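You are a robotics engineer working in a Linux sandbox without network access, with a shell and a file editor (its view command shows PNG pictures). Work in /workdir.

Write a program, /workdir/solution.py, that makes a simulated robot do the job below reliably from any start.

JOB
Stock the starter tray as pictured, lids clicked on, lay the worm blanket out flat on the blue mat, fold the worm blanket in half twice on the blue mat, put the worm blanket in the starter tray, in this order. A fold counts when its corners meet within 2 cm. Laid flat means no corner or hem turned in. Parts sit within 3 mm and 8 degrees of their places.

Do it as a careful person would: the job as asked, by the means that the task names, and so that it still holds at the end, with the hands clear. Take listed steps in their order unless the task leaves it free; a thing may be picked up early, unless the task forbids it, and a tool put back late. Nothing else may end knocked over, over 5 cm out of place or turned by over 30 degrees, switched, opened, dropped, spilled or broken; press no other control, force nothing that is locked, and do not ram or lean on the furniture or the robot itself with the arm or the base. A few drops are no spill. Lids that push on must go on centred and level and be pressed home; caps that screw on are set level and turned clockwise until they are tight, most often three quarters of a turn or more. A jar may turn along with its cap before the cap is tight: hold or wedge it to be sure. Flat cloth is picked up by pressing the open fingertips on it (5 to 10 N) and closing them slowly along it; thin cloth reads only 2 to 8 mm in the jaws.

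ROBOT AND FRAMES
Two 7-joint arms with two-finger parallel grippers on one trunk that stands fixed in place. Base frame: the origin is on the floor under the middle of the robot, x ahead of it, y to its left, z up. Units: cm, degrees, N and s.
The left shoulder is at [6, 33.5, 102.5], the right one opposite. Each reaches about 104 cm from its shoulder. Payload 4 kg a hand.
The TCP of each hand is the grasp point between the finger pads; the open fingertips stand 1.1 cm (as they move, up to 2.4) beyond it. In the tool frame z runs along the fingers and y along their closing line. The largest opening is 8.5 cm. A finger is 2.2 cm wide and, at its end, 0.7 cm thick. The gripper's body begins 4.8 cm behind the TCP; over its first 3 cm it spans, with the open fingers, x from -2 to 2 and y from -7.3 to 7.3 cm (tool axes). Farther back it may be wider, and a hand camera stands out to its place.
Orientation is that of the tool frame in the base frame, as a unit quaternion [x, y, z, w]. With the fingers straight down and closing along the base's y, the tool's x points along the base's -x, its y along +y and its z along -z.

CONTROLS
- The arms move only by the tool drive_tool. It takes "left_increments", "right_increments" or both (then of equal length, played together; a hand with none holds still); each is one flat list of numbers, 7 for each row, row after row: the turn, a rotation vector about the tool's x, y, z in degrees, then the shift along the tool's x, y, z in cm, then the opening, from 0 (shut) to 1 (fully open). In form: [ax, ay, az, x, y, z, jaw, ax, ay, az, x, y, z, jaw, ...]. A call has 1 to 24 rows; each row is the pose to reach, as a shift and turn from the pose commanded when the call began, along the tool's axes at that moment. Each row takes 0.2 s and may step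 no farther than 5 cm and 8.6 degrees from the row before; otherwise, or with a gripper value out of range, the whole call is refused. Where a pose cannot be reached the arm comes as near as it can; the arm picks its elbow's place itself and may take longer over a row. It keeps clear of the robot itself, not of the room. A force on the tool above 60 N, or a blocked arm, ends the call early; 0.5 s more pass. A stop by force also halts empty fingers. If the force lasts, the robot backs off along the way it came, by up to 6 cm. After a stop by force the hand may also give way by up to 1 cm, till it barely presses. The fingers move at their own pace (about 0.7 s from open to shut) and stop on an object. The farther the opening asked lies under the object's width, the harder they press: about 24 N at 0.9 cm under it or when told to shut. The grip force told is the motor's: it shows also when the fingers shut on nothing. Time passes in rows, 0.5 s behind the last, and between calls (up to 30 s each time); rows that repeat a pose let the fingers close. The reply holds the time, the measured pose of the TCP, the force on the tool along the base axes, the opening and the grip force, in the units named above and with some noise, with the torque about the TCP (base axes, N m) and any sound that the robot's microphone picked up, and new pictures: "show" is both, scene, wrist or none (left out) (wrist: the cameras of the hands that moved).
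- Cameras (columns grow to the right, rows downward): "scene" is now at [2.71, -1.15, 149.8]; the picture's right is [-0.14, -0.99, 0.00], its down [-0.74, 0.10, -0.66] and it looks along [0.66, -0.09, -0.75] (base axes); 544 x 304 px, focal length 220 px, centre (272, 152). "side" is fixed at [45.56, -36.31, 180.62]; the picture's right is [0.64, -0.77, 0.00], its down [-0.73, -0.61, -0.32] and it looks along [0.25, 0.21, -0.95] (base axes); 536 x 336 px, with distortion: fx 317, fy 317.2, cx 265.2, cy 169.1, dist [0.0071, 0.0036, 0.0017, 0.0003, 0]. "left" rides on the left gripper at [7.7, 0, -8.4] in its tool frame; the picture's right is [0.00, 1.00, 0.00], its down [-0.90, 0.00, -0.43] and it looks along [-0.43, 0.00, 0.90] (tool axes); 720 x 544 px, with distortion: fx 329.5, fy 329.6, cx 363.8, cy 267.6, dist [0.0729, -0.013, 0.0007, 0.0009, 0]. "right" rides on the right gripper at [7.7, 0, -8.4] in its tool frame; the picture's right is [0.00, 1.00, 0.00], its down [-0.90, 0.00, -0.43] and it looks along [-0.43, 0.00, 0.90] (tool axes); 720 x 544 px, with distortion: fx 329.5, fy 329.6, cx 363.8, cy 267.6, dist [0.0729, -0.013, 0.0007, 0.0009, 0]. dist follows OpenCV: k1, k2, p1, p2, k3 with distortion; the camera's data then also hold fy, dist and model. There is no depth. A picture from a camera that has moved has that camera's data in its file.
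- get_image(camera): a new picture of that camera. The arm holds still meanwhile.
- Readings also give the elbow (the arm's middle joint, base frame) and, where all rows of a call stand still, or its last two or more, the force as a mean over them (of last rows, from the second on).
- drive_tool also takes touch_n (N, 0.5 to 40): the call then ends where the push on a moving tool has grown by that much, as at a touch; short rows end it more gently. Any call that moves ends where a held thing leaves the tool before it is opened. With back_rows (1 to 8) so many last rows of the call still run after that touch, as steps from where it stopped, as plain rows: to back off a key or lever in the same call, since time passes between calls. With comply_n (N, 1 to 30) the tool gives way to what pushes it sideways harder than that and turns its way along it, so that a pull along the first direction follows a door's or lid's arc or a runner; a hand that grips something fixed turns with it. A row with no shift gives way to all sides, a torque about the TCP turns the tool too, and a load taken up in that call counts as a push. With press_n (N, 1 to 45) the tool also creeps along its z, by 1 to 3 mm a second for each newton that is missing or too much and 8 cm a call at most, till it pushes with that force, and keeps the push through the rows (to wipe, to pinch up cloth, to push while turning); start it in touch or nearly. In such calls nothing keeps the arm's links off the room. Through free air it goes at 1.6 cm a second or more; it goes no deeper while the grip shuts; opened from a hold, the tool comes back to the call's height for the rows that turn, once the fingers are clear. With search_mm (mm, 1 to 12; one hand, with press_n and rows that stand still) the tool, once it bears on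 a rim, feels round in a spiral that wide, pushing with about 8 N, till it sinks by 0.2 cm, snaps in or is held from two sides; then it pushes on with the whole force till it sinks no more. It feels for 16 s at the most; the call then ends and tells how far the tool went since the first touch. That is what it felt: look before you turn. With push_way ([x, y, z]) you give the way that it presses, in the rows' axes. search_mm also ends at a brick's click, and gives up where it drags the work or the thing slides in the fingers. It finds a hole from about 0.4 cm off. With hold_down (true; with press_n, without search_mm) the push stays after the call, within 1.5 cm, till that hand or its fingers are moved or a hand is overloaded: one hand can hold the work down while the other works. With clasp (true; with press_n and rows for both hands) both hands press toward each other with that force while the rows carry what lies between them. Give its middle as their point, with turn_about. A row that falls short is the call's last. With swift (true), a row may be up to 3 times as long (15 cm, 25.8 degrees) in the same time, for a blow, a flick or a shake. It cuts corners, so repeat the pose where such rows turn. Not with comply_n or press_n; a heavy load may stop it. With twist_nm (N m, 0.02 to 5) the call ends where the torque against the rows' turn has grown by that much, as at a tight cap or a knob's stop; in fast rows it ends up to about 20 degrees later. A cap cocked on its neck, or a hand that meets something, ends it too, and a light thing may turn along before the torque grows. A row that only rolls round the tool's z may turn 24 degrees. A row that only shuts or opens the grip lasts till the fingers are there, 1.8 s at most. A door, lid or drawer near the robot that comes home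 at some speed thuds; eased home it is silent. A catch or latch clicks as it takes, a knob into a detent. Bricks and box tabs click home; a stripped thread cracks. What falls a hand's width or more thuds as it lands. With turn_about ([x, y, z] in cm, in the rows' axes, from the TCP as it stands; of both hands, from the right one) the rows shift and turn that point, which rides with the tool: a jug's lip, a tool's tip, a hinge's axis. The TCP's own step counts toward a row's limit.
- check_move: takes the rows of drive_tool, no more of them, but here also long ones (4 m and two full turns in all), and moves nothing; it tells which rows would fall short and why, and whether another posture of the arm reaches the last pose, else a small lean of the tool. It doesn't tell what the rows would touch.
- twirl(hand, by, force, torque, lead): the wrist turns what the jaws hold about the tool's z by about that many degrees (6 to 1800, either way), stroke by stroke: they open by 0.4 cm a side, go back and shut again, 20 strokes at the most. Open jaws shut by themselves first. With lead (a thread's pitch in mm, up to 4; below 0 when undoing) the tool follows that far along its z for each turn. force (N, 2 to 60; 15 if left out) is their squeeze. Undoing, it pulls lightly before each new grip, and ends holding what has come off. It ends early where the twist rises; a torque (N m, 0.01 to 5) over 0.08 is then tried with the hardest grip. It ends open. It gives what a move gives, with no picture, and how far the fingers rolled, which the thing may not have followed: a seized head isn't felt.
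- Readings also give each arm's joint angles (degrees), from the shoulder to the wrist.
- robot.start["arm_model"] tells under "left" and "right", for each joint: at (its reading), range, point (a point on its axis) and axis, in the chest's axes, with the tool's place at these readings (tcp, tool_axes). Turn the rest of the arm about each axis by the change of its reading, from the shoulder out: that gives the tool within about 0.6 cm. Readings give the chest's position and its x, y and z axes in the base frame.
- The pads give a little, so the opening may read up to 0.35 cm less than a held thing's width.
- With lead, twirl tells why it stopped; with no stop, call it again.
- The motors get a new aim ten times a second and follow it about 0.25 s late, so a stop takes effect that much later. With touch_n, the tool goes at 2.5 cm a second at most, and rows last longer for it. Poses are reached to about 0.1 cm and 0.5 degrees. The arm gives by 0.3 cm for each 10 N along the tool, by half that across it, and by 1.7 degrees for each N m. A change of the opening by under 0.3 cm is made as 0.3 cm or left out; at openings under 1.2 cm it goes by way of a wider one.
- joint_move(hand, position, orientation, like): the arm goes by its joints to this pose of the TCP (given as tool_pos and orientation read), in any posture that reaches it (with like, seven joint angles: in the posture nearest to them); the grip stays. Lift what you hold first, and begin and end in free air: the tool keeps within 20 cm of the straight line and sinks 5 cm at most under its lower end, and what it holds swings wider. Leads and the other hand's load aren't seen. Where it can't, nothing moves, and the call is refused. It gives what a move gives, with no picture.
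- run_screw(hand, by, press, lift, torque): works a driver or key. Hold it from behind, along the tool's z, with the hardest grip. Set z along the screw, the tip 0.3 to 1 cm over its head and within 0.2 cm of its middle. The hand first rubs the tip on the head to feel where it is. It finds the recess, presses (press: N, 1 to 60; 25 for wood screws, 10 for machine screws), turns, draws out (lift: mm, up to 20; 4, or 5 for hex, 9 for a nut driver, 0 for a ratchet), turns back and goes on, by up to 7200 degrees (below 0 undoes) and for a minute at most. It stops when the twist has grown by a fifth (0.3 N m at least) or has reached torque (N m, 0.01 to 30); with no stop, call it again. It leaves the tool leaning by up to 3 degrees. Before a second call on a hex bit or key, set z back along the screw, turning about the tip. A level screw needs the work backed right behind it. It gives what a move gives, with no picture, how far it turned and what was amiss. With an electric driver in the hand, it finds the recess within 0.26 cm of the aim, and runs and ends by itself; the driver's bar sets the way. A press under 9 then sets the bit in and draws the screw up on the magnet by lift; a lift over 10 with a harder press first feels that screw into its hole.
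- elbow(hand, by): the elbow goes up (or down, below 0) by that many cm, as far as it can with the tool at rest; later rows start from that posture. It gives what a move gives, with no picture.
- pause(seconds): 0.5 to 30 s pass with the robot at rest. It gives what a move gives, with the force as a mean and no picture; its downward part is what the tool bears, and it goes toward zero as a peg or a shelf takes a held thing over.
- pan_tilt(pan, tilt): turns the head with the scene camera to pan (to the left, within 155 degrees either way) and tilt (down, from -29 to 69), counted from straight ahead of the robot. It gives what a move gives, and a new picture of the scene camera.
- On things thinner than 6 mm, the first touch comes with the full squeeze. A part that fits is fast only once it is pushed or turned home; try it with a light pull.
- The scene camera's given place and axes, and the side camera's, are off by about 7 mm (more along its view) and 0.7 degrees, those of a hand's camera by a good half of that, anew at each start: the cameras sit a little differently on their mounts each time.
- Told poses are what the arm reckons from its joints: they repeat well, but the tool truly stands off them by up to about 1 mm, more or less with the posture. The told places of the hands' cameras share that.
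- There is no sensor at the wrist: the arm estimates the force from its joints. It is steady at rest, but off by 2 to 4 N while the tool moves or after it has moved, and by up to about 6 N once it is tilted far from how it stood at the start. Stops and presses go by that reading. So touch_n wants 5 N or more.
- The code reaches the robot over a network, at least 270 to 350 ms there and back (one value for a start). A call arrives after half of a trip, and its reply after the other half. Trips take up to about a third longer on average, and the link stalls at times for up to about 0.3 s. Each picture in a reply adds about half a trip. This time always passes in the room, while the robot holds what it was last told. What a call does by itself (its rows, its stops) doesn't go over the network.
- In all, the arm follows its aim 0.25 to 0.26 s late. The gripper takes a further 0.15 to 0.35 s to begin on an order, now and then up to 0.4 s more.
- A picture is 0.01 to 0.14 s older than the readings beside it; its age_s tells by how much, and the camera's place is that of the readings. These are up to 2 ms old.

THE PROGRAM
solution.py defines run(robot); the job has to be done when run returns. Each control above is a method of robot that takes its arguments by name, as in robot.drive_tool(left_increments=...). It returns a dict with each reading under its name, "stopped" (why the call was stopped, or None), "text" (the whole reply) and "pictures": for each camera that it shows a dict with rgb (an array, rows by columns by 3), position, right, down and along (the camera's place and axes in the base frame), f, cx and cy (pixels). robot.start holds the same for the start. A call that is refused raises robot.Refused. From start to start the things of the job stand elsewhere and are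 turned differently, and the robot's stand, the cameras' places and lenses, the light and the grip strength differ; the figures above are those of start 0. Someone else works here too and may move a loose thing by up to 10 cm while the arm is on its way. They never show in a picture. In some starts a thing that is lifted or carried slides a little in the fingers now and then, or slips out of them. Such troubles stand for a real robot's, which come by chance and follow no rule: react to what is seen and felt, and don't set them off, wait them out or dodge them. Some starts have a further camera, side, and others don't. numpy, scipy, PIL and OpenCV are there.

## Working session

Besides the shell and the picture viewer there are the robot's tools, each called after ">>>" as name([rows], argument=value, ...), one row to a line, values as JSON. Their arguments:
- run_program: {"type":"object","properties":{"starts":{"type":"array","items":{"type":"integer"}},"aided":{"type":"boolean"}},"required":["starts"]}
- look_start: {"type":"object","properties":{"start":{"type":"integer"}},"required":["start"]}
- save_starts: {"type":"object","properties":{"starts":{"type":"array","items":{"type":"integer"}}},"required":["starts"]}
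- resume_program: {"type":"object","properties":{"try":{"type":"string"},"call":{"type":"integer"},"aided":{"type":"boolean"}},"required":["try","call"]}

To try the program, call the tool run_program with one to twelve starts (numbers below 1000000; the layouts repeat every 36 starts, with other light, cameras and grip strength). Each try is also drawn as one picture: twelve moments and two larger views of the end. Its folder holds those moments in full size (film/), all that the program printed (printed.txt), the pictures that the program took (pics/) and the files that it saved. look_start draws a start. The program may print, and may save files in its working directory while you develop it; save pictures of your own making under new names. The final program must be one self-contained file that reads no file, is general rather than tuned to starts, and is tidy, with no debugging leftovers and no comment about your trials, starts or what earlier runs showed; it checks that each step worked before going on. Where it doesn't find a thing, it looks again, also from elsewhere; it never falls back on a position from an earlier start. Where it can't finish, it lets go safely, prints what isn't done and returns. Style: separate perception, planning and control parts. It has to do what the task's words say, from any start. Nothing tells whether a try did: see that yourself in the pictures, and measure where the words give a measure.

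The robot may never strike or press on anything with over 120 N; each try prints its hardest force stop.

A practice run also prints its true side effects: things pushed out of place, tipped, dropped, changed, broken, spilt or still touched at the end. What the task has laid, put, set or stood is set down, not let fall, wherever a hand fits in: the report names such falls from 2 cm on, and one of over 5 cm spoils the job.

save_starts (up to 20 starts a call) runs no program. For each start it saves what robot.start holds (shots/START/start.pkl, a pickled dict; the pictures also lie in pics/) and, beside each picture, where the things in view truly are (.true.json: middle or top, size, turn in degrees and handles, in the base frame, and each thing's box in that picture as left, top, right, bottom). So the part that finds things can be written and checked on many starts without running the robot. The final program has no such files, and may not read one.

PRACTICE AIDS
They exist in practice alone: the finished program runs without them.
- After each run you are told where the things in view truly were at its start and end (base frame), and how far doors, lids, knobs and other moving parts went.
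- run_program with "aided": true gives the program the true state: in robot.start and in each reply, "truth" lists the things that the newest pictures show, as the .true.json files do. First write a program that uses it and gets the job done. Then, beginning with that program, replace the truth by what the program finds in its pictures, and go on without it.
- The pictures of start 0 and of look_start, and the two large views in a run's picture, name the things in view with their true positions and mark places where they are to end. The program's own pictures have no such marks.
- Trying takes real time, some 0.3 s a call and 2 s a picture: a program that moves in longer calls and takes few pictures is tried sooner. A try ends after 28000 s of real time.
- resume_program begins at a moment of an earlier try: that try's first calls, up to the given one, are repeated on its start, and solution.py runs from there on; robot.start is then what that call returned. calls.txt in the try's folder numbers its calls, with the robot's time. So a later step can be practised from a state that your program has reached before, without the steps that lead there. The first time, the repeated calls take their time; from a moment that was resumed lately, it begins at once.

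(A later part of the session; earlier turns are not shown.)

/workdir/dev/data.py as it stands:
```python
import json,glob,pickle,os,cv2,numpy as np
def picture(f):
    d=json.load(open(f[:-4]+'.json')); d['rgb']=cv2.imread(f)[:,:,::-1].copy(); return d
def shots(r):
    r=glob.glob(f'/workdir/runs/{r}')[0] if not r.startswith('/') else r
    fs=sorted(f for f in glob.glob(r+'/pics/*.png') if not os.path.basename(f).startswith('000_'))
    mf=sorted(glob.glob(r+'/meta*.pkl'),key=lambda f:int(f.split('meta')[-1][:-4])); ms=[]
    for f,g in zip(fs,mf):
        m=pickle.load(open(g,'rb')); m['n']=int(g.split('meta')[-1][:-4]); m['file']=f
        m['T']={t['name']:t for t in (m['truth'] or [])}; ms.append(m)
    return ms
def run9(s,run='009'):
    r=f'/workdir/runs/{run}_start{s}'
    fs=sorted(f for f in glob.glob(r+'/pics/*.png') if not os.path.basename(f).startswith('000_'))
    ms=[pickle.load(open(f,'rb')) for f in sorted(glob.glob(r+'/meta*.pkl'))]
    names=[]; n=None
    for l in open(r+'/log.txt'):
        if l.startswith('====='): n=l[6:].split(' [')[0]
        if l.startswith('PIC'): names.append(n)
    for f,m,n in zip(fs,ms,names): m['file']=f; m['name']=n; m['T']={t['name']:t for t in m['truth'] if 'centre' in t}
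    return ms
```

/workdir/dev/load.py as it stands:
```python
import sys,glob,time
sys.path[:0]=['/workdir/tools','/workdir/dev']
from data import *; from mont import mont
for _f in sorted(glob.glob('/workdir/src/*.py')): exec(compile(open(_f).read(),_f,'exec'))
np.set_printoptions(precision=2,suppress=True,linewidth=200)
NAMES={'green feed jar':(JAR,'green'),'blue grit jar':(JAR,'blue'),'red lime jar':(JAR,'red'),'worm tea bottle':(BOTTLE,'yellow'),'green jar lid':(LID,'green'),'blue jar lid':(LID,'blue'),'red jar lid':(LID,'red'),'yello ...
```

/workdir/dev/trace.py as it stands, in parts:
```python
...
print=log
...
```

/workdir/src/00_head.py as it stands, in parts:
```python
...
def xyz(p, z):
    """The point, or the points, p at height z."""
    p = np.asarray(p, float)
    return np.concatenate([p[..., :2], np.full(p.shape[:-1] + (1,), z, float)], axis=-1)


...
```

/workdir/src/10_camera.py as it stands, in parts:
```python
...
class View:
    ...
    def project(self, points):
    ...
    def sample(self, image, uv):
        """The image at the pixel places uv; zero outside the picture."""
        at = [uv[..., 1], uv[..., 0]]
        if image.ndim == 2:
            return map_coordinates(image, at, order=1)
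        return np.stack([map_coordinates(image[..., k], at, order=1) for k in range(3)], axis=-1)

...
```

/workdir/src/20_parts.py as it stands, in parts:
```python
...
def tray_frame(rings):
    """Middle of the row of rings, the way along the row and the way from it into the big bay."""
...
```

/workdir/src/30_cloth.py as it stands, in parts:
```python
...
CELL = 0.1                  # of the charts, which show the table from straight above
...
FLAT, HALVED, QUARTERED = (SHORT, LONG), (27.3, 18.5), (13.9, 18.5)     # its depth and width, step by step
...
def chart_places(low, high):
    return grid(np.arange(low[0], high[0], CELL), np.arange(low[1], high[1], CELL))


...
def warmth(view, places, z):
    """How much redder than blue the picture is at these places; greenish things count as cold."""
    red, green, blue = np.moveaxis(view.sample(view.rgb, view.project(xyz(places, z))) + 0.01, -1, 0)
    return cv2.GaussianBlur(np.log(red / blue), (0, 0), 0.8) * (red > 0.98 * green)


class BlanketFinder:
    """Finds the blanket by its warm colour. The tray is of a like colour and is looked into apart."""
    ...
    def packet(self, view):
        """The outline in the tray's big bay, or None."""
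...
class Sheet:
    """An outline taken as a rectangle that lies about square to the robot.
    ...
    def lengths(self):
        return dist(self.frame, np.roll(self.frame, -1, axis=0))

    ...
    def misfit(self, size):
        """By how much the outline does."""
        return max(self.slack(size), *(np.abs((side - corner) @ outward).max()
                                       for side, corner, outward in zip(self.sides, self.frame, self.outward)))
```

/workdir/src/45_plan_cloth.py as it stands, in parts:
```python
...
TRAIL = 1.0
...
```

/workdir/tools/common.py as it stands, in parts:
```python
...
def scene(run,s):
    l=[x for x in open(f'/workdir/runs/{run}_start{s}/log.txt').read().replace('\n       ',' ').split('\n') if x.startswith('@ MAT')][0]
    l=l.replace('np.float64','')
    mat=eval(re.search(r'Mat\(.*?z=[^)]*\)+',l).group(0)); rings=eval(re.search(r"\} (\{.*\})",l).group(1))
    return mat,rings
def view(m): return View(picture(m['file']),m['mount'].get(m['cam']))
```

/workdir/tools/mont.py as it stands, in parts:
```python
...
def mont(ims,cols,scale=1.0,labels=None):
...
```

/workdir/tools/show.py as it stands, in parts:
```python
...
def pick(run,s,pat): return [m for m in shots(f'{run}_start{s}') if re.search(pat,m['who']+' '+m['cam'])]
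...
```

```bash
cd /workdir; cat src/60_stock.py dev/trace.py exp/v30.py exp/all.py dev/build.sh
```

```text
# ======================================================================== the job: stocking the tray

TABLE_NEAR = 74.0                   # about; the true height is measured
WORK_AREA = (49, 92, -52, 30)       # x0, x1, y0, y1 of the table top within the right hand's reach


def attempt(step, tries, recover=lambda: None):
    """Run a step until it goes through without trouble."""
    for left in reversed(range(tries)):
        try:
            return step()
        except Trouble as trouble:
            print("trouble:", trouble)
            recover()
            if not left:
                raise


class Stocker:
    """Puts the containers in their rings and the lids on them, with the right hand."""

    TRAY_VIEWS = (((66, -28, 104), 0, 20), ((66, -40, 100), 0, 25), ((66, -10, 104), 20, 25))
    CONTAINER_VIEWS = (((68, -28, 97), 0, 0), ((65, -38, 98), -30, 0), ((64, -8, 98), 30, 8),
                       ((46, -25, 100), 0, 28), ((50, -2, 100), 30, 30), ((62, -30, 104), 0, 40))
    LID_VIEWS = (((56, -28, 100), 0, 20), ((58, -6, 102), 20, 25), ((70, -30, 102), 0, 25)) + CONTAINER_VIEWS

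    def __init__(self, arms):
        self.arms = arms
        self.table = TABLE_NEAR
        self.rings = {}
        self.filled = {colour: 0 for colour in KIT}     # parts in place at each ring
        self.tried = set()

    def view_from(self, tcp, yaw, pitch, jaw=None):
        self.arms.go("right", tcp, hand_axes(yaw, pitch), jaw)
        return self.arms.look("right")

    def find_tray(self):
        """Find the rings, and by them the table's height and the seat of the right camera."""
        for spot in self.TRAY_VIEWS:
            views = [self.view_from(*spot, FULL_OPEN)]
            rings = find_rings(views[0], self.table + TRAY_FLOOR, WORK_AREA)
            if rings is None:
                continue
            middle = np.mean(list(rings.values()), axis=0)
            for shift, yaw, pitch in (((-2, 1, 15), 0, 20), ((-5, -4, 15), 55, 20), ((-5, 5, 15), -55, 25), ((-5, 3, 19), 0, 42)):
                views.append(self.view_from(middle + shift, yaw, pitch))
            seated = seat_camera(views, rings)
            if seated:
                self.arms.mount["right"], self.rings = seated
                self.table = self.rings["red"][2] - TRAY_FLOOR
                return
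        raise Trouble("the tray's rings were not found")

    def follow_tray(self):
        """Find the tray again, by its rings and by what stands in them."""
        for spot in self.TRAY_VIEWS:
            view, seen = self.view_from(*spot, FULL_OPEN), {}
            for colour, ring in self.rings.items():
                level = self.filled[colour] - 1
                shape, up = (KIT[colour][level], seat_height(colour, level)) if level >= 0 else (RING, 0)
                foot, score = sweep(view, shape, colour, ring[2] + up, np.repeat(ring[:2], 2) + [-11, 11, -11, 11])
                if score > 0.15:
                    seen[colour] = foot - up * UP
            rings = refit(self.rings, seen)
            if rings:
                self.rings = rings
                return
        raise Trouble("the tray was not found again")

    def seated_parts(self):
        return [(ring, 2.0, KIT[colour][0].height + 0.6) for colour, ring in self.rings.items() if self.filled[colour]]

    def find_parts(self, colour, level):
        """Foot of the wanted loose part, and the other loose parts of its kind as obstacles."""
        loose = [c for c in KIT if self.filled[c] == level]
        found = {}
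        for count, spot in enumerate(self.LID_VIEWS if level else self.CONTAINER_VIEWS):
            view = self.view_from(*spot, FULL_OPEN)
            for c in loose:
                foot, score = sweep(view, KIT[c][level], c, self.table, WORK_AREA)
                if score > max((0.33, 0.5)[level], found.get(c, (None, 0))[1]):
                    found[c] = foot, score
            if colour in found and (len(found) == len(loose) or count >= 3):
                others = [(found[c][0], KIT[c][level].radius, KIT[c][level].height) for c in found if c != colour]
                return found[colour][0], others
        raise Trouble(f"the {colour} {KIT[colour][level].name} was not found")

    def take(self, colour, level):
        """Grip the part. Returns the grip, the part's foot and the obstacles about it."""
        arms, shape = self.arms, KIT[colour][level]
        foot, others = self.find_parts(colour, level)
        obstacles = others + self.seated_parts() + posts(self.rings, self.table)
        grip = plan_grip(shape, foot, self.rings[colour], obstacles)
        hover = grip.tcp(foot) + max(shape.height - grip.offset[2] + 4.0, 4.0) * UP
        arms.move({"right": [(xyz(hover, self.table + 16), grip.axes, grip.opening), (hover, None, None)]})
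        foot, seen = pin_down(arms.look("right"), shape, foot)
        if seen < 0.45:
            raise Trouble(f"the {colour} {shape.name} is no longer where it was seen")
        arms.go("right", xyz(grip.tcp(foot), hover[2]))
        if arms.go("right", grip.tcp(foot), step=0.5, touch_n=8):
            if arms.tcp("right")[2] > grip.tcp(foot)[2] + 0.5:
                raise Trouble("the fingers met something on their way down")
            arms.rise(["right"], 0.5)
        arms.go("right", jaw=2 * shape.radius - 1.1, hold=2)
        self.check_held(shape)
        held, seen = pin_down(arms.look("right"), shape, foot, 0.4)
        return grip, held if seen > 0.35 else foot, obstacles

    def holds(self, shape):
        return abs(self.arms.width("right") - 2 * shape.radius + 0.1) < 0.4

    def check_held(self, shape):
        if not self.holds(shape):
            raise Trouble(f"the {shape.name} is not in the fingers")

    def sight_seat(self, view, colour, level):
        """Foot of the empty ring, or of the container in it; the tray may have shifted."""
        shape = (RING, KIT[colour][0])[level]
        guess = self.rings[colour]
        if not level:
            guess, score = best_of(lambda p: match(view, RING, colour, p), box(guess, (2, 2, 0), 0.15))
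        foot, seen = pin_down(view, shape, guess, (0.2, 1.0)[level])
        if seen < 0.45 or (not level and score < 0.3):
            return None
        self.rings = {c: ring + foot - self.rings[colour] for c, ring in self.rings.items()}
        return foot

    def bring(self, colour, level):
        """Bring one part to its place and leave it there; failing that, set it back."""
        arms, shape = self.arms, KIT[colour][level]
        grip, foot, obstacles = self.take(colour, level)
        in_hand = arms.axes("right").T @ (foot - arms.tcp("right"))
        upright = turn(UP, -grip.yaw) @ arms.axes("right")
        seat_up, rim_up = seat_height(colour, level), (RING.height, LID_DEPTH)[level]
        seat = self.rings[colour] + seat_up * UP
        high = carry_height(foot, seat + [-4, 0, 0], obstacles + [(seat, 2.0, rim_up + 1)])
        try:
            for _ in range(4):
                arms.rise(["right"], high - (arms.tcp("right") + arms.axes("right") @ in_hand)[2], step=2.5)
                arms.go("right", xyz(self.rings[colour] + [-4, 0, 0], high) - upright @ in_hand, upright, step=2.5)
                self.check_held(shape)
                view = arms.look("right")
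                base = self.sight_seat(view, colour, level)
                held = sag(view, shape, arms.tcp("right") + arms.axes("right") @ in_hand)
                in_hand = arms.axes("right").T @ (held - arms.tcp("right"))
                if base is not None and self.seat_part(base + seat_up * UP - upright @ in_hand, rim_up, level):
                    return self.let_go(shape)
            raise Trouble(f"the {colour} {shape.name} would not go home")
        except Trouble:
            if self.holds(shape):
                self.set_back(grip, foot, high, in_hand)
            raise

    def seat_part(self, home, rim_up, level):
        """Lower the held part till the TCP is at home; a lid is also pressed on. Tells whether it got there."""
        arms, snaps = self.arms, self.arms.snaps

        def short():
            return arms.tcp("right")[2] - home[2]

        arms.move({"right": [(xyz(home, arms.tcp("right")[2]), None, None), (home + (rim_up + 0.7) * UP, None, None)]},
                  step=2.5, hold=1)
        arms.go("right", home - 0.7 * UP, step=0.4, touch_n=7)
        if short() > 0.45:
            arms.press_down(["right"], 8, 4)
        if short() > 0.55:
            arms.press_down(["right"], 10, 3, search_mm=4)
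        if level and short() < 0.7:
            arms.press_down(["right"], 24, 6)
            arms.press_down(["right"], 2, 6)
        return short() < 0.55 or arms.snaps > snaps

    def let_go(self, shape):
        self.arms.go("right", jaw=2 * shape.radius + 1.0, hold=2)
        self.arms.rise(["right"], 7, step=2)

    def set_back(self, grip, foot, high, in_hand):
        """Put the held part down where it came from."""
        arms = self.arms
        down = foot - grip.axes @ in_hand
        over = down + (high - foot[2]) * UP
        arms.move({"right": [(xyz(arms.tcp("right"), over[2]), None, None), (over, grip.axes, None),
                             (down + 1.5 * UP, None, None)]}, step=2.5)
        arms.go("right", down - 0.3 * UP, step=0.4, touch_n=6)
        arms.go("right", jaw=grip.opening, hold=2)

    def seen_in_place(self, colour, level):
        """Look from the side whether the part stands at its place."""
        shape, place = KIT[colour][level], self.rings[colour] + seat_height(colour, level) * UP
        height = max(place[2] + shape.height + 5.5, self.table + 13)
        for shift, yaw in (((-4, 9), -20), ((-12, 3), 0)):
            view = self.view_from(xyz(place[:2] + shift, height), yaw, 25, FULL_OPEN)
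            foot, seen = pin_down(view, shape, place)
            if seen > 0.4 and dist(foot, place) < 0.9 and paint_score(view, shape, colour, foot) > 0.25:
                self.rings[colour] = xyz(foot, self.rings[colour][2])
                return True
        return False

    def click_lid(self, colour):
        """Push a lid that lies on its container home with the shut fingertips."""
        arms, snaps = self.arms, self.arms.snaps
        top = self.rings[colour] + (seat_height(colour, 1) + KIT[colour][1].height) * UP
        arms.move({"right": [toe_pose("right", top + up * UP, 0, 10, 0) for up in (7, 1.2)]}, step=2.5, hold=2)
        arms.press_down(["right"], 32, 12)
        arms.press_down(["right"], 4, 6)
        proud = arms.toe("right")[2] - top[2]
        arms.rise(["right"], 6)
        if arms.snaps == snaps and proud > 0.15:
            raise Trouble(f"the {colour} lid did not click on")

    def install(self, colour, level):
        snaps, tried = self.arms.snaps, (colour, level) in self.tried
        self.tried.add((colour, level))
        if tried:
            self.follow_tray()
        if not (tried and self.seen_in_place(colour, level)):
            self.bring(colour, level)
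            if not self.seen_in_place(colour, level):
                raise Trouble(f"the {colour} {KIT[colour][level].name} is not seen in its place")
        if level and self.arms.snaps == snaps:
            self.click_lid(colour)
        self.filled[colour] = level + 1

    def back_off(self):
        """After trouble: open the fingers and lift the hand clear."""
        self.arms.go("right", jaw=max(self.arms.jaw["right"], self.arms.width("right") + 1.0), hold=2)
        self.arms.go("right", xyz(self.arms.tcp("right"), max(self.arms.tcp("right")[2], self.table + 16)), step=3)

    def stock(self):
        attempt(self.find_tray, 2, self.back_off)
        for level in (0, 1):
            for colour in sorted(KIT, key=lambda c: -self.rings[c][0]):
                attempt(lambda: self.install(colour, level), 6, self.back_off)

# ---------------- DEV TRACE
import builtins,sys,pickle,time as _time
np.set_printoptions(precision=2,suppress=True,linewidth=220)
_L=open('log.txt','w')
def log(*a): builtins.print(*a,file=_L,flush=True)
print=log
def _who():
    f=sys._getframe(2); o=[]
    while f and len(o)<3:
        n=f.f_code.co_name
        if n not in('_drive','move','go','look','<lambda>','attempt','rise','view_from','press_down','grip','call','shift','slide','wrapped','step','remaining_steps','<dictcomp>','<listcomp>'): o.append(f'{n}:{f.f_lineno}' if not o else n)
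        if n=='run': break
        f=f.f_back
    return '<'.join(o)
LIMIT=4600
_run=run
def truth(rep,name='worm blanket'):
    for t in rep.get('truth',[]):
        if t['name']==name: return t
class Trace:
    def __init__(s,r): s.r=r; s.start=r.start; s.Refused=r.Refused; s.n=0; s.t0=_time.time(); s.last=r.start; s.arms=None; s.truth=r.start
    def __getattr__(s,name):
        def call(**kw):
            if _time.time()-s.t0>LIMIT: raise SystemError('out of time')
            s.n+=1; rep=getattr(s.r,name)(**kw); who=_who()
            if name=='check_move':
                log(f'{s.n} CHECK {who}',rep['text'][:200].replace('\n',' / ')); return rep
            if rep.get('truth'): s.truth=rep
            b=truth(rep); bs=''
            if b and (b['own_corners'],b['lies_open'])!=s.__dict__.get('b'): s.b=(b['own_corners'],b['lies_open']); bs=f" | B {b['own_corners']} open {b['lies_open']} top {b['top_z']}"
            if name=='get_image':
                log(f'{s.n} PIC {who} {kw["camera"]}'+bs)
                pickle.dump(dict(who=who,cam=kw['camera'],truth=rep.get('truth'),mount=s.arms and s.arms.mount),open('meta%03d.pkl'%s.n,'wb'))
                return rep
            s.last=rep; hs=[h for h in HANDS if h+'_increments' in kw or kw.get('hand')==h]
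            o=' '.join(f"{h[0]}{np.array(rep[h+'_tool_pos'])} F{np.round(rep[h+'_wrist_force']).astype(int)} w{rep[h+'_gripper_width']} g{rep[h+'_grip_force']:.0f}" for h in hs)
            opt={k:v for k,v in kw.items() if k in('touch_n','press_n','search_mm','swift')}
            extra=[l for l in rep['text'].split('\n') if not l.startswith(('t:','left_','right_','chest','head','stopped','left joints','right joints'))]
            log(f"{s.n} t{rep['t']:.0f}/{_time.time()-s.t0:.0f} {who} {opt or ''} {o}",('STOP '+rep['stopped'][:110].split(';')[0]) if rep['stopped'] else '',('TEXT '+' / '.join(extra)[:260]) if extra else '',bs)
            if name=='drive_tool' and not rep['stopped'] and 'press_n' not in kw:
                for h in hs:
                    R=Rotation.from_quat(s.prev[h+'_orientation']).as_matrix() if 'prev' in s.__dict__ else None
                    if R is not None:
                        e=dist(np.array(s.prev[h+'_tool_pos'])+R@kw[h+'_increments'][-4:-1],rep[h+'_tool_pos'])
                        if e>0.7: log('   SHORT',h,round(e,1),rep[h+'_joint angles'])
            s.prev=rep
            return rep
        return call
def which(robot):
    K=[(52.85,12.69),(44.82,10.34),(51.49,17.3),(43.72,14.29),(43.27,15.67),(53.64,8.77),(44.62,11.04),(50.53,20.01),(53.75,8.04),(45.02,9.46),(43.84,13.92),(52.65,13.62)]
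    return int(np.argmin(np.linalg.norm(np.array(K)-robot.start['left_tool_pos'][:2],axis=1)))
def note(arms,tag):
    b=truth(arms.robot.truth)
    if not b: return log('TRUE',tag,'none')
    c=np.array(b['own_corners']); e=[dist(c[i],c[j]) for i,j in((0,1),(1,2),(2,3),(3,0),(0,2),(1,3))]
    log('TRUE',tag,b['own_corners'],'open',b['lies_open'],'top',b['top_z'],'dist',np.round(e,1).tolist())
    return c
def begin(robot):
    t=Trace(robot); a=Arms(t); t.arms=a; return a

def watch(cls,name,before=None,after=None):
    f=getattr(cls,name)
    def wrapped(s,*a,**k):
        if before: before(s,*a,**k)
        r=f(s,*a,**k)
        if after: after(s,r,*a,**k)
        return r
    setattr(cls,name,wrapped)
def _desc(o):
    if o is None: return 'none'
    sh=Sheet(o); r=lambda x:np.round(x,1).tolist(); b=truth(_R[0].truth) if _R else None; t=''
    if b and o.cover>0.7:
        c=np.array(b['own_corners']); c=c[dist(c[:,None,:2],sh.frame).argmin(0)]; t=f" true {r(dist(c[:,:2],sh.frame))} tin {r(o.depth(c[:,:2]))} z {r(c[:,2]-74.3)}"
    return f"cover {o.cover:.3f} len {r(sh.lengths())} skew {np.ptp(dist(sh.frame[:2],sh.frame[2:])):.1f} gap {r([np.linalg.norm(n[1]) for n in sh.notches()])} mis {r([sh.misfit(z) for z in (FLAT,HALVED,QUARTERED)])} at {r(o.centre)} {sh.angle:.0f}"+t
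_R=[]
def _p(p): return f"{p.hand[0]} {p.kind} {np.round(p.place,1)} in {heading(p.inward):.0f} d{p.depth} yaw {wrap(p.yaw):.0f} op{p.opening}"
def _t(s): return f"t{s.arms.state['t']:.0f}"
def _toes(s): return ' '.join(f"{h[0]}{np.round(s.arms.toe(h),1)} w{s.arms.width(h)}" for h in HANDS)
watch(Arms,'__init__',after=lambda s,r,robot:(setattr(robot,'arms',s),_R.append(robot)))
watch(Stocker,'stock',after=lambda s,r:log('@ STOCKED',_t(s),s.filled))
watch(ClothHands,'find_mat',after=lambda s,r:log('@ MAT',s.mat,s.arms.mount,s.stocker.rings,s.stocker.table))
for _n in('survey','survey_bay'): watch(ClothHands,_n,after=lambda s,r,n=_n:(note(s.arms,n),log('@ SEEN',_t(s),_desc(r))))
watch(ClothHands,'aim',before=lambda s,P:log('@ aim',' | '.join(map(_p,P.values()))))
watch(ClothHands,'close_on',before=lambda s,P:log('@ close',' | '.join(str(np.round(p.place,1)) for p in P.values())),after=lambda s,r,P:(log('@ held',_toes(s)),note(s.arms,'pinched')))
watch(ClothHands,'tauten',after=lambda s,r,*a:log('@ taut %.1f'%s.held_bar().span,_toes(s),[np.round(s.arms.state[h+'_wrist_force']) for h in HANDS]))
watch(ClothHands,'lay',after=lambda s,r,*a:(note(s.arms,'laid'),log('@ laid',_toes(s))))
watch(Folder,'show_tail',after=lambda s,r,h:(log('@ TAIL',h,np.round(r[0].place,1),'flaw %.1f length %.1f'%(r[0].flaw,r[1]),_toes(s)),note(s.arms,'tail')))
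for _n in('open_up','spread','fold_across','fold_again','pack','back_off'): watch(Folder,_n,before=lambda s,*a,n=_n:log('@',n.upper(),_t(s),'call',s.arms.robot.n,*((a[1],) if n=='spread' else ())))
_kind=['']
def _named(n):
    f=globals()[n]
    def g(*a):
        r=f(*a); _kind[0]=n[5:]
        if n=='plan_unrolling': _kind[0]+='_over' if a[0].shadowed(a[1]) else '_under'
        if n=='plan_dressing': log('@ gap %.2f'%r[0],np.round(r[1].shift,1))
        return r
    globals()[n]=g
for _n in('plan_wipe','plan_unrolling','plan_gathering','plan_dressing'): _named(_n)
watch(ClothHands,'stroke',before=lambda s,S:log('@ STROKE',_t(s),'call',s.arms.robot.n,_kind[0],' '.join(f'{h[0]}{np.round(k.place,1)}by{np.round(k.shift,1)}' for h,k in S.items())))
watch(Outline,'setback',after=lambda s,r,*a:log('@ setback %.1f (%.0f/%.1f)'%(r,1000*s.dbg[0],1000*s.dbg[1])))
watch(Outline,'upper_hems',after=lambda s,r,*a:log('@ upper',[(np.round(a.place).tolist(),np.round(b.place).tolist(),round(300/d)) for a,b,d in r]))
watch(BlanketFinder,'edge',after=lambda s,r,v,p,i:log('@ edge',np.round(p,2),'->',r))
watch(Folder,'__init__',after=lambda s,r,a,st:setattr(a.robot,'folder',s))
watch(BlanketFinder,'breadth',after=lambda s,r,*a:log('@ breadth %.1f'%r))

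def run(robot):
    import traceback
    try: main(robot)
    except Exception: log(traceback.format_exc()); builtins.print('CRASH',traceback.format_exc().strip().split('\n')[-1])
import random
def main(robot):
    rng=random.Random(int(100*robot.start["left_tool_pos"][0])+30); G=globals()
    stock=Stocker.stock
    def tolerant(s):
        try: stock(s)
        except Trouble as e: log('@ STOCK GAVE UP',e,s.filled)
    Stocker.stock=tolerant
    def vary(cls,name,**choices):
        def before(s,*a):
            for k,v in choices.items(): G[k]=rng.choice(v)
            log('@ VAR',{k:G[k] for k in choices})
        watch(cls,name,before=before)
    vary(Folder,'spread',TRAIL=[1.0,0.0],WIPE_DEPTH=[1.35,2.2])
    vary(Folder,'smooth',UNROLL_DEPTH=[1.4,-0.4])
    vary(Folder,'pack',PACK_INSET=[0.7,1.1])
    t=Trace(robot); _run(t); note(t.arms,'END')
    while t.folder.done==4 and 'mock' not in __import__('os').getcwd():
        t.folder.done=t.folder.openings=t.folder.body=0; t.folder.work(); log('done'); note(t.arms,'END')
def main(robot):
    stock=Stocker.stock
    def tolerant(s):
        try: stock(s)
        except Trouble as e: log('@ STOCK GAVE UP',e,s.filled)
    Stocker.stock=tolerant
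    t=Trace(robot); _run(t); note(t.arms,'END')
#!/bin/bash
# dev build: all source parts, the trace, and an experiment
cd /workdir; cat src/*.py dev/trace.py "$@" > solution.py; python -c "import ast;ast.parse(open('solution.py').read())"
```

```bash
cd /workdir
cat tools/common.py tools/show.py tools/seq.py | head -120; ls runs/030_start36 | head -20; ls runs/030_start36/pics | tail -5; grep -c . runs/030_start36/log.txt; grep -n "survey_bay" runs/030_start*/log.txt | grep PIC | cut -c1-150 | head -60
```

```text
import sys; sys.argv=['x']
exec(open('/workdir/tools/show.py').read().split("if __name__")[0])
from numpy import array
def scene(run,s):
    l=[x for x in open(f'/workdir/runs/{run}_start{s}/log.txt').read().replace('\n       ',' ').split('\n') if x.startswith('@ MAT')][0]
    l=l.replace('np.float64','')
    mat=eval(re.search(r'Mat\(.*?z=[^)]*\)+',l).group(0)); rings=eval(re.search(r"\} (\{.*\})",l).group(1))
    return mat,rings
def view(m): return View(picture(m['file']),m['mount'].get(m['cam']))
# show.py run start pattern first count cols scale [crop] -> v/a.png ; marks true blanket corners
exec(open('/workdir/dev/load.py').read())
import re
def marked(m,crop=None):
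    d=picture(m['file']); v=View(d,(m['mount'] or {}).get(m['cam'])); im=d['rgb'][:,:,::-1].copy()
    im=np.clip(im.astype(float)*min(2.0,200/np.percentile(im,95)),0,255).astype(np.uint8)
    b=m['T'].get('worm blanket')
    if b:
        for i,c in enumerate(b['own_corners']):
            u=v.project(np.array(c)).astype(int); cv2.circle(im,tuple(u),3,(0,0,255),-1); cv2.putText(im,str(i),tuple(u+[4,-4]),0,0.6,(0,255,0),2)
    return im if crop is None else im[crop[2]:crop[3],crop[0]:crop[1]]
def pick(run,s,pat): return [m for m in shots(f'{run}_start{s}') if re.search(pat,m['who']+' '+m['cam'])]
if __name__=='__main__':
    run,ss,pat,sl,cols,scale=sys.argv[1:7]; crop=[int(x) for x in sys.argv[7].split(',')] if len(sys.argv)>7 else None
    ims=[];lab=[]
    for s in ss.split(','):
        ms=pick(run,s,pat); ms=eval(f'ms[{sl}]') if ':' in sl else [ms[int(i)] for i in sl.split(',') if -len(ms)<=int(i)<len(ms)]
        for m in ms: ims.append(marked(m,crop)); lab.append(f"s{s} #{m['n']} {m['cam'][0]} {m['who'].split('<')[0]}")
    cv2.imwrite('v/a.png',mont(ims,int(cols),float(scale),lab))
import sys,re
run=sys.argv[1]
for s in sys.argv[2].split(','):
    out=[]
    for l in open(f'/workdir/runs/{run}_start{s}/log.txt'):
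        if l.startswith('TRUE survey'):
            m=re.search(r'open ([\d.]+)',l); out.append(m.group(1)[1:] if m.group(1)[0]=='0' else '1.0')
        elif l.startswith('@ TAIL'):
            m=re.search(r'length ([\d.]+)',l); out.append('t%d'%float(m.group(1)))
        elif l.startswith('@ taut'):
            out.append('T'+l.split()[2][:2])
        elif re.match(r'@ (OPEN_UP|SPREAD|STROKE|FOLD_ACROSS|FOLD_AGAIN|PACK|STOCKED)',l):
            w=l.split(); out.append('|'+(w[1][:6] if w[1]!='STROKE' else w[5][:4]+w[5][9:11])+('(%s,c%s)'%(w[2],w[4]) if w[1]!='STOCKED' else w[2]))
        elif l.startswith('trouble') and out:
            out.append('!'+l[9:].strip().replace('the blanket','B').replace(' ','_')[:24])
    print(s,' '.join(out)); print()
calls.txt
film
film.png
log.txt
meta004.pkl
meta006.pkl
meta008.pkl
meta010.pkl
meta012.pkl
meta014.pkl
meta016.pkl
meta020.pkl
meta023.pkl
meta029.pkl
meta031.pkl
meta033.pkl
meta037.pkl
meta040.pkl
meta046.pkl
meta048.pkl
638_right.png
642_right.json
642_right.png
653_left.json
653_left.png
941
runs/030_start36/log.txt:720:479 PIC survey_bay:1547<dress<pack right
runs/030_start36/log.txt:743:491 PIC survey_bay:1547<pinch_in_tray<lay_flat right
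runs/030_start37/log.txt:663:437 PIC survey_bay:1547<dress<pack right
runs/030_start37/log.txt:677:443 PIC survey_bay:1547<dress<pack right
runs/030_start37/log.txt:692:449 PIC survey_bay:1547<dress<pack right
runs/030_start37/log.txt:707:455 PIC survey_bay:1547<dress<pack right
runs/030_start37/log.txt:725:467 PIC survey_bay:1547<pinch_in_tray<lay_flat right
runs/030_start38/log.txt:718:489 PIC survey_bay:1547<dress<pack right
runs/030_start38/log.txt:733:495 PIC survey_bay:1547<dress<pack right
runs/030_start38/log.txt:762:512 PIC survey_bay:1547<pinch_in_tray<lay_flat right
runs/030_start39/log.txt:743:486 PIC survey_bay:1547<dress<pack right
runs/030_start39/log.txt:761:498 PIC survey_bay:1547<pinch_in_tray<lay_flat right
runs/030_start41/log.txt:770:509 PIC survey_bay:1547<dress<pack right
runs/030_start41/log.txt:785:515 PIC survey_bay:1547<dress<pack right
runs/030_start41/log.txt:800:521 PIC survey_bay:1547<dress<pack right
runs/030_start41/log.txt:815:527 PIC survey_bay:1547<dress<pack right
runs/030_start41/log.txt:833:539 PIC survey_bay:1547<pinch_in_tray<lay_flat right
runs/030_start42/log.txt:452:323 PIC survey_bay:1547<dress<pack right
runs/030_start42/log.txt:466:329 PIC survey_bay:1547<dress<pack right
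runs/030_start42/log.txt:481:335 PIC survey_bay:1547<dress<pack right
runs/030_start42/log.txt:495:341 PIC survey_bay:1547<dress<pack right
runs/030_start42/log.txt:524:358 PIC survey_bay:1547<pinch_in_tray<lay_flat right
runs/030_start43/log.txt:624:481 PIC survey_bay:1547<dress<pack right
runs/030_start43/log.txt:647:493 PIC survey_bay:1547<pinch_in_tray<lay_flat right
runs/030_start44/log.txt:519:373 PIC survey_bay:1547<dress<pack right
runs/030_start44/log.txt:533:379 PIC survey_bay:1547<dress<pack right
runs/030_start44/log.txt:547:385 PIC survey_bay:1547<dress<pack right
runs/030_start44/log.txt:561:391 PIC survey_bay:1547<dress<pack right
runs/030_start44/log.txt:584:403 PIC survey_bay:1547<pinch_in_tray<lay_flat right
runs/030_start45/log.txt:427:306 PIC survey_bay:1547<dress<pack right
runs/030_start45/log.txt:441:312 PIC survey_bay:1547<dress<pack right
runs/030_start45/log.txt:470:329 PIC survey_bay:1547<pinch_in_tray<lay_flat right
runs/030_start46/log.txt:608:420 PIC survey_bay:1547<dress<pack right
runs/030_start46/log.txt:623:426 PIC survey_bay:1547<dress<pack right
runs/030_start46/log.txt:637:432 PIC survey_bay:1547<dress<pack right
runs/030_start46/log.txt:651:438 PIC survey_bay:1547<dress<pack right
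runs/030_start46/log.txt:680:455 PIC survey_bay:1547<pinch_in_tray<lay_flat right
```

```bash
cd /workdir; cat dev/load.py | head -40; python tools/show.py 030 36,37,38,39,41,42,43,44,45,46 'survey_bay' 0:1 4 0.62
```

```text
import sys,glob,time
sys.path[:0]=['/workdir/tools','/workdir/dev']
from data import *; from mont import mont
for _f in sorted(glob.glob('/workdir/src/*.py')): exec(compile(open(_f).read(),_f,'exec'))
np.set_printoptions(precision=2,suppress=True,linewidth=200)
NAMES={'green feed jar':(JAR,'green'),'blue grit jar':(JAR,'blue'),'red lime jar':(JAR,'red'),'worm tea bottle':(BOTTLE,'yellow'),'green jar lid':(LID,'green'),'blue jar lid':(LID,'blue'),'red jar lid':(LID,'red'),'yellow bottle cap':(CAP,'yellow')}
```

View /workdir/v/a.png

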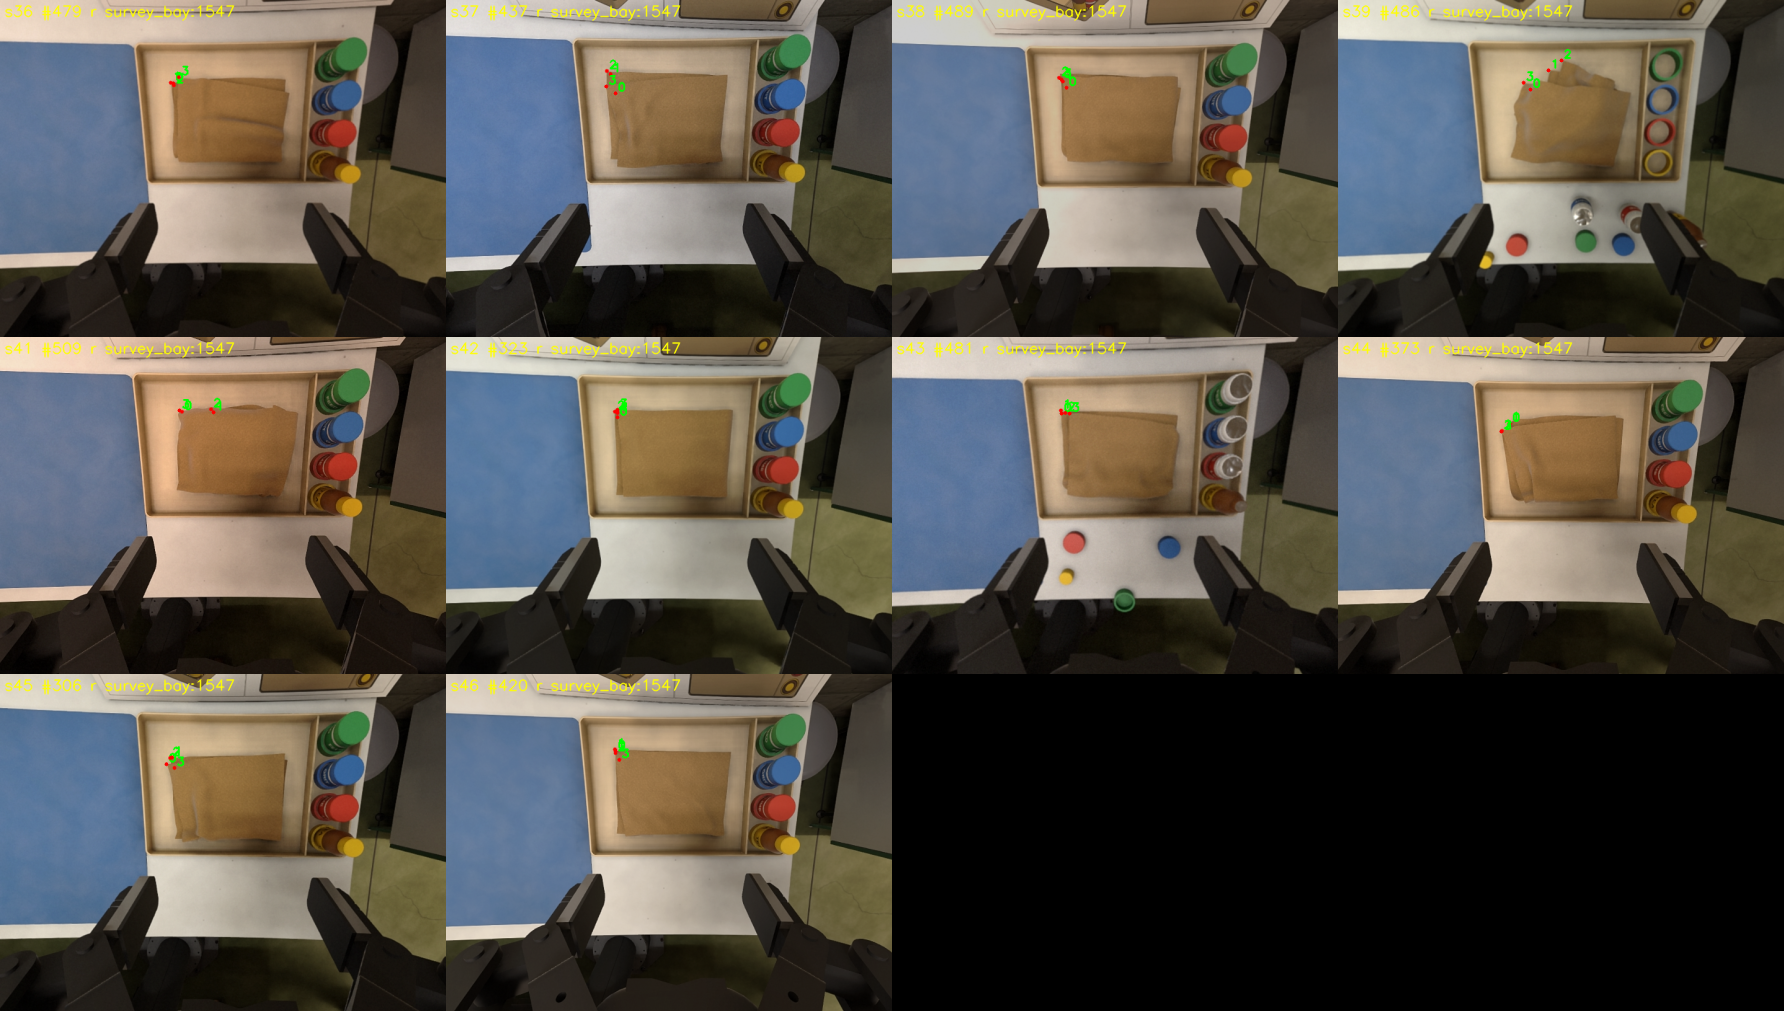

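```bash
cd /workdir; cat > tools/bay.py <<'E'
exec(open('/workdir/tools/common.py').read())
ims=[];lab=[]
for s in (36,37,38,39,41,42,43,44,45,46):
    mat,rings=scene('030',s); m=pick('030',s,'survey_bay')[0]; v=view(m); F=BlanketFinder(mat,rings)
    middle, along, inward = tray_frame(rings)
    places = middle + chart_places((-12, 1.0), (12, 31)) @ [along, inward]
    rgb=v.sample(v.rgb,v.project(xyz(places,mat.z+0.8)))
    w=warmth(v,places,mat.z+0.8)
    a=np.clip(rgb[...,::-1]*255,0,255).astype(np.uint8); b=cv2.applyColorMap(np.clip(200*w,0,255).astype(np.uint8),cv2.COLORMAP_JET)
    o=F.packet(v)
    if o:
        q=((o.points-middle)@np.array([along,inward]).T-(-12,1))/CELL
        for im in(a,b): cv2.polylines(im,[q[:,::-1].astype(np.int32)],True,(255,255,255),1)
        sh=Sheet(o); print(s,np.round(sh.lengths(),1),round(sh.misfit(QUARTERED),1),round(o.cover,3))
    ims.append(np.concatenate([a[::-1,::-1],b[::-1,::-1]],1)); lab.append(str(s))
cv2.imwrite('v/a.png',mont(ims,3,1.0,lab))
E
python tools/bay.py
```

```text
36 [15.8 20.5 16.1 17.8] 3.2 0.265
37 [16.6 18.2 16.1 18.7] 2.7 0.279
38 [17.2 18.8 16.7 18.9] 3.4 0.273
39 [18.2 19.8 18.1 17.3] 6.1 0.249
41 [15.3 19.4 16.4 19. ] 3.3 0.258
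42 [15.9 18.9 16.3 18.4] 2.6 0.27
43 [16.3 19.6 15.7 18.1] 3.1 0.261
44 [16.5 17.8 16.2 20. ] 2.7 0.27
45 [15.  17.9 15.6 18.5] 2.2 0.258
46 [16.  18.4 15.8 18.5] 2.5 0.264
```

View /workdir/v/a.png

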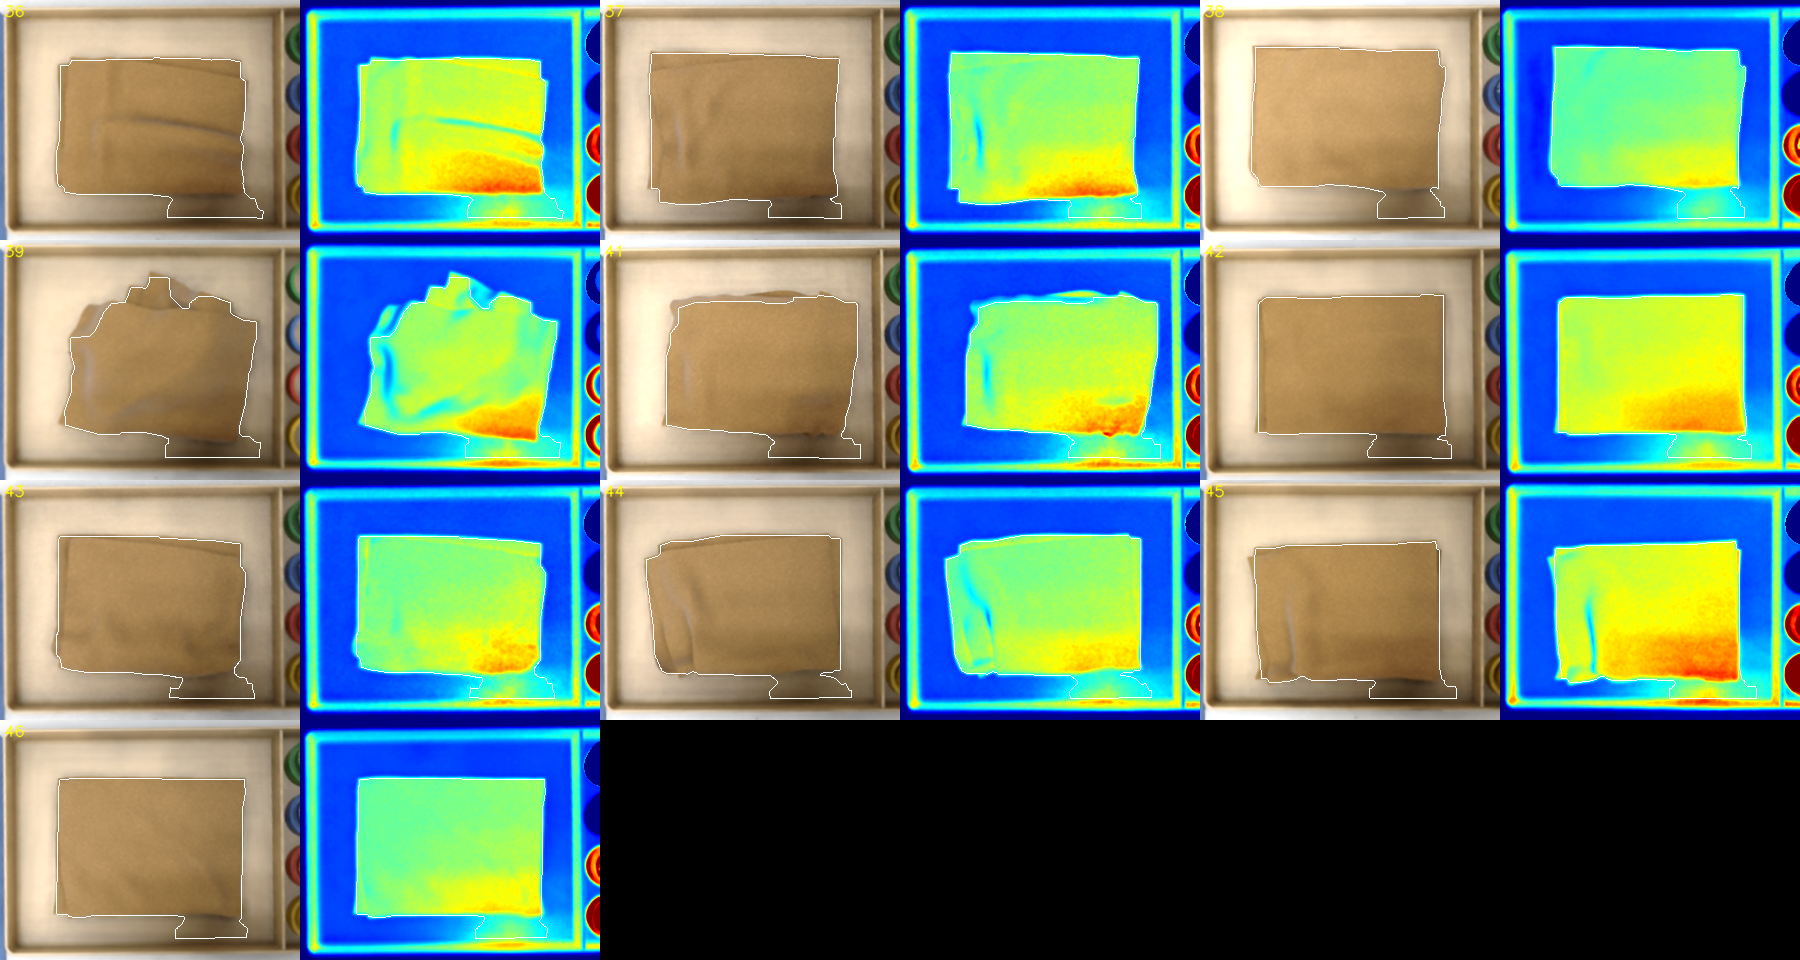

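```bash
cd /workdir; cat > tools/bay2.py <<'E'
exec(open('/workdir/tools/common.py').read())
ims=[];lab=[]
for s in (36,37,38,41,42,44,45,46,47):
    mat,rings=scene('030',s); ms=pick('030',s,'find_parts'); m=[m for m in ms if abs(view(m).place[0]-60)<4 and view(m).place[1]<-20][-1]; v=view(m); print(s,v.place)
    middle, along, inward = tray_frame(rings)
    places = middle + chart_places((-12, 1.0), (12, 31)) @ [along, inward]
    rgb=v.sample(v.rgb,v.project(xyz(places,mat.z+0.8)))
    w=warmth(v,places,mat.z+0.8)
    a=np.clip(rgb[...,::-1]*255,0,255).astype(np.uint8); b=cv2.applyColorMap(np.clip(200*w,0,255).astype(np.uint8),cv2.COLORMAP_JET)
    ims.append(np.concatenate([a[::-1,::-1],b[::-1,::-1]],1)); lab.append(str(s))
cv2.imwrite('v/a.png',mont(ims,3,0.7,lab))
E
python tools/bay2.py
```

```text
36 [ 60.47 -27.69 110.55]
37 [ 60.21 -28.26 109.86]
38 [ 60.37 -27.83 110.33]
41 [ 60.18 -27.78 110.16]
42 [ 60.31 -27.84 110.41]
44 [ 60.56 -27.95 110.75]
45 [ 60.19 -27.61 110.24]
46 [ 60.4  -27.96 111.06]
47 [ 60.37 -28.07 110.55]
```

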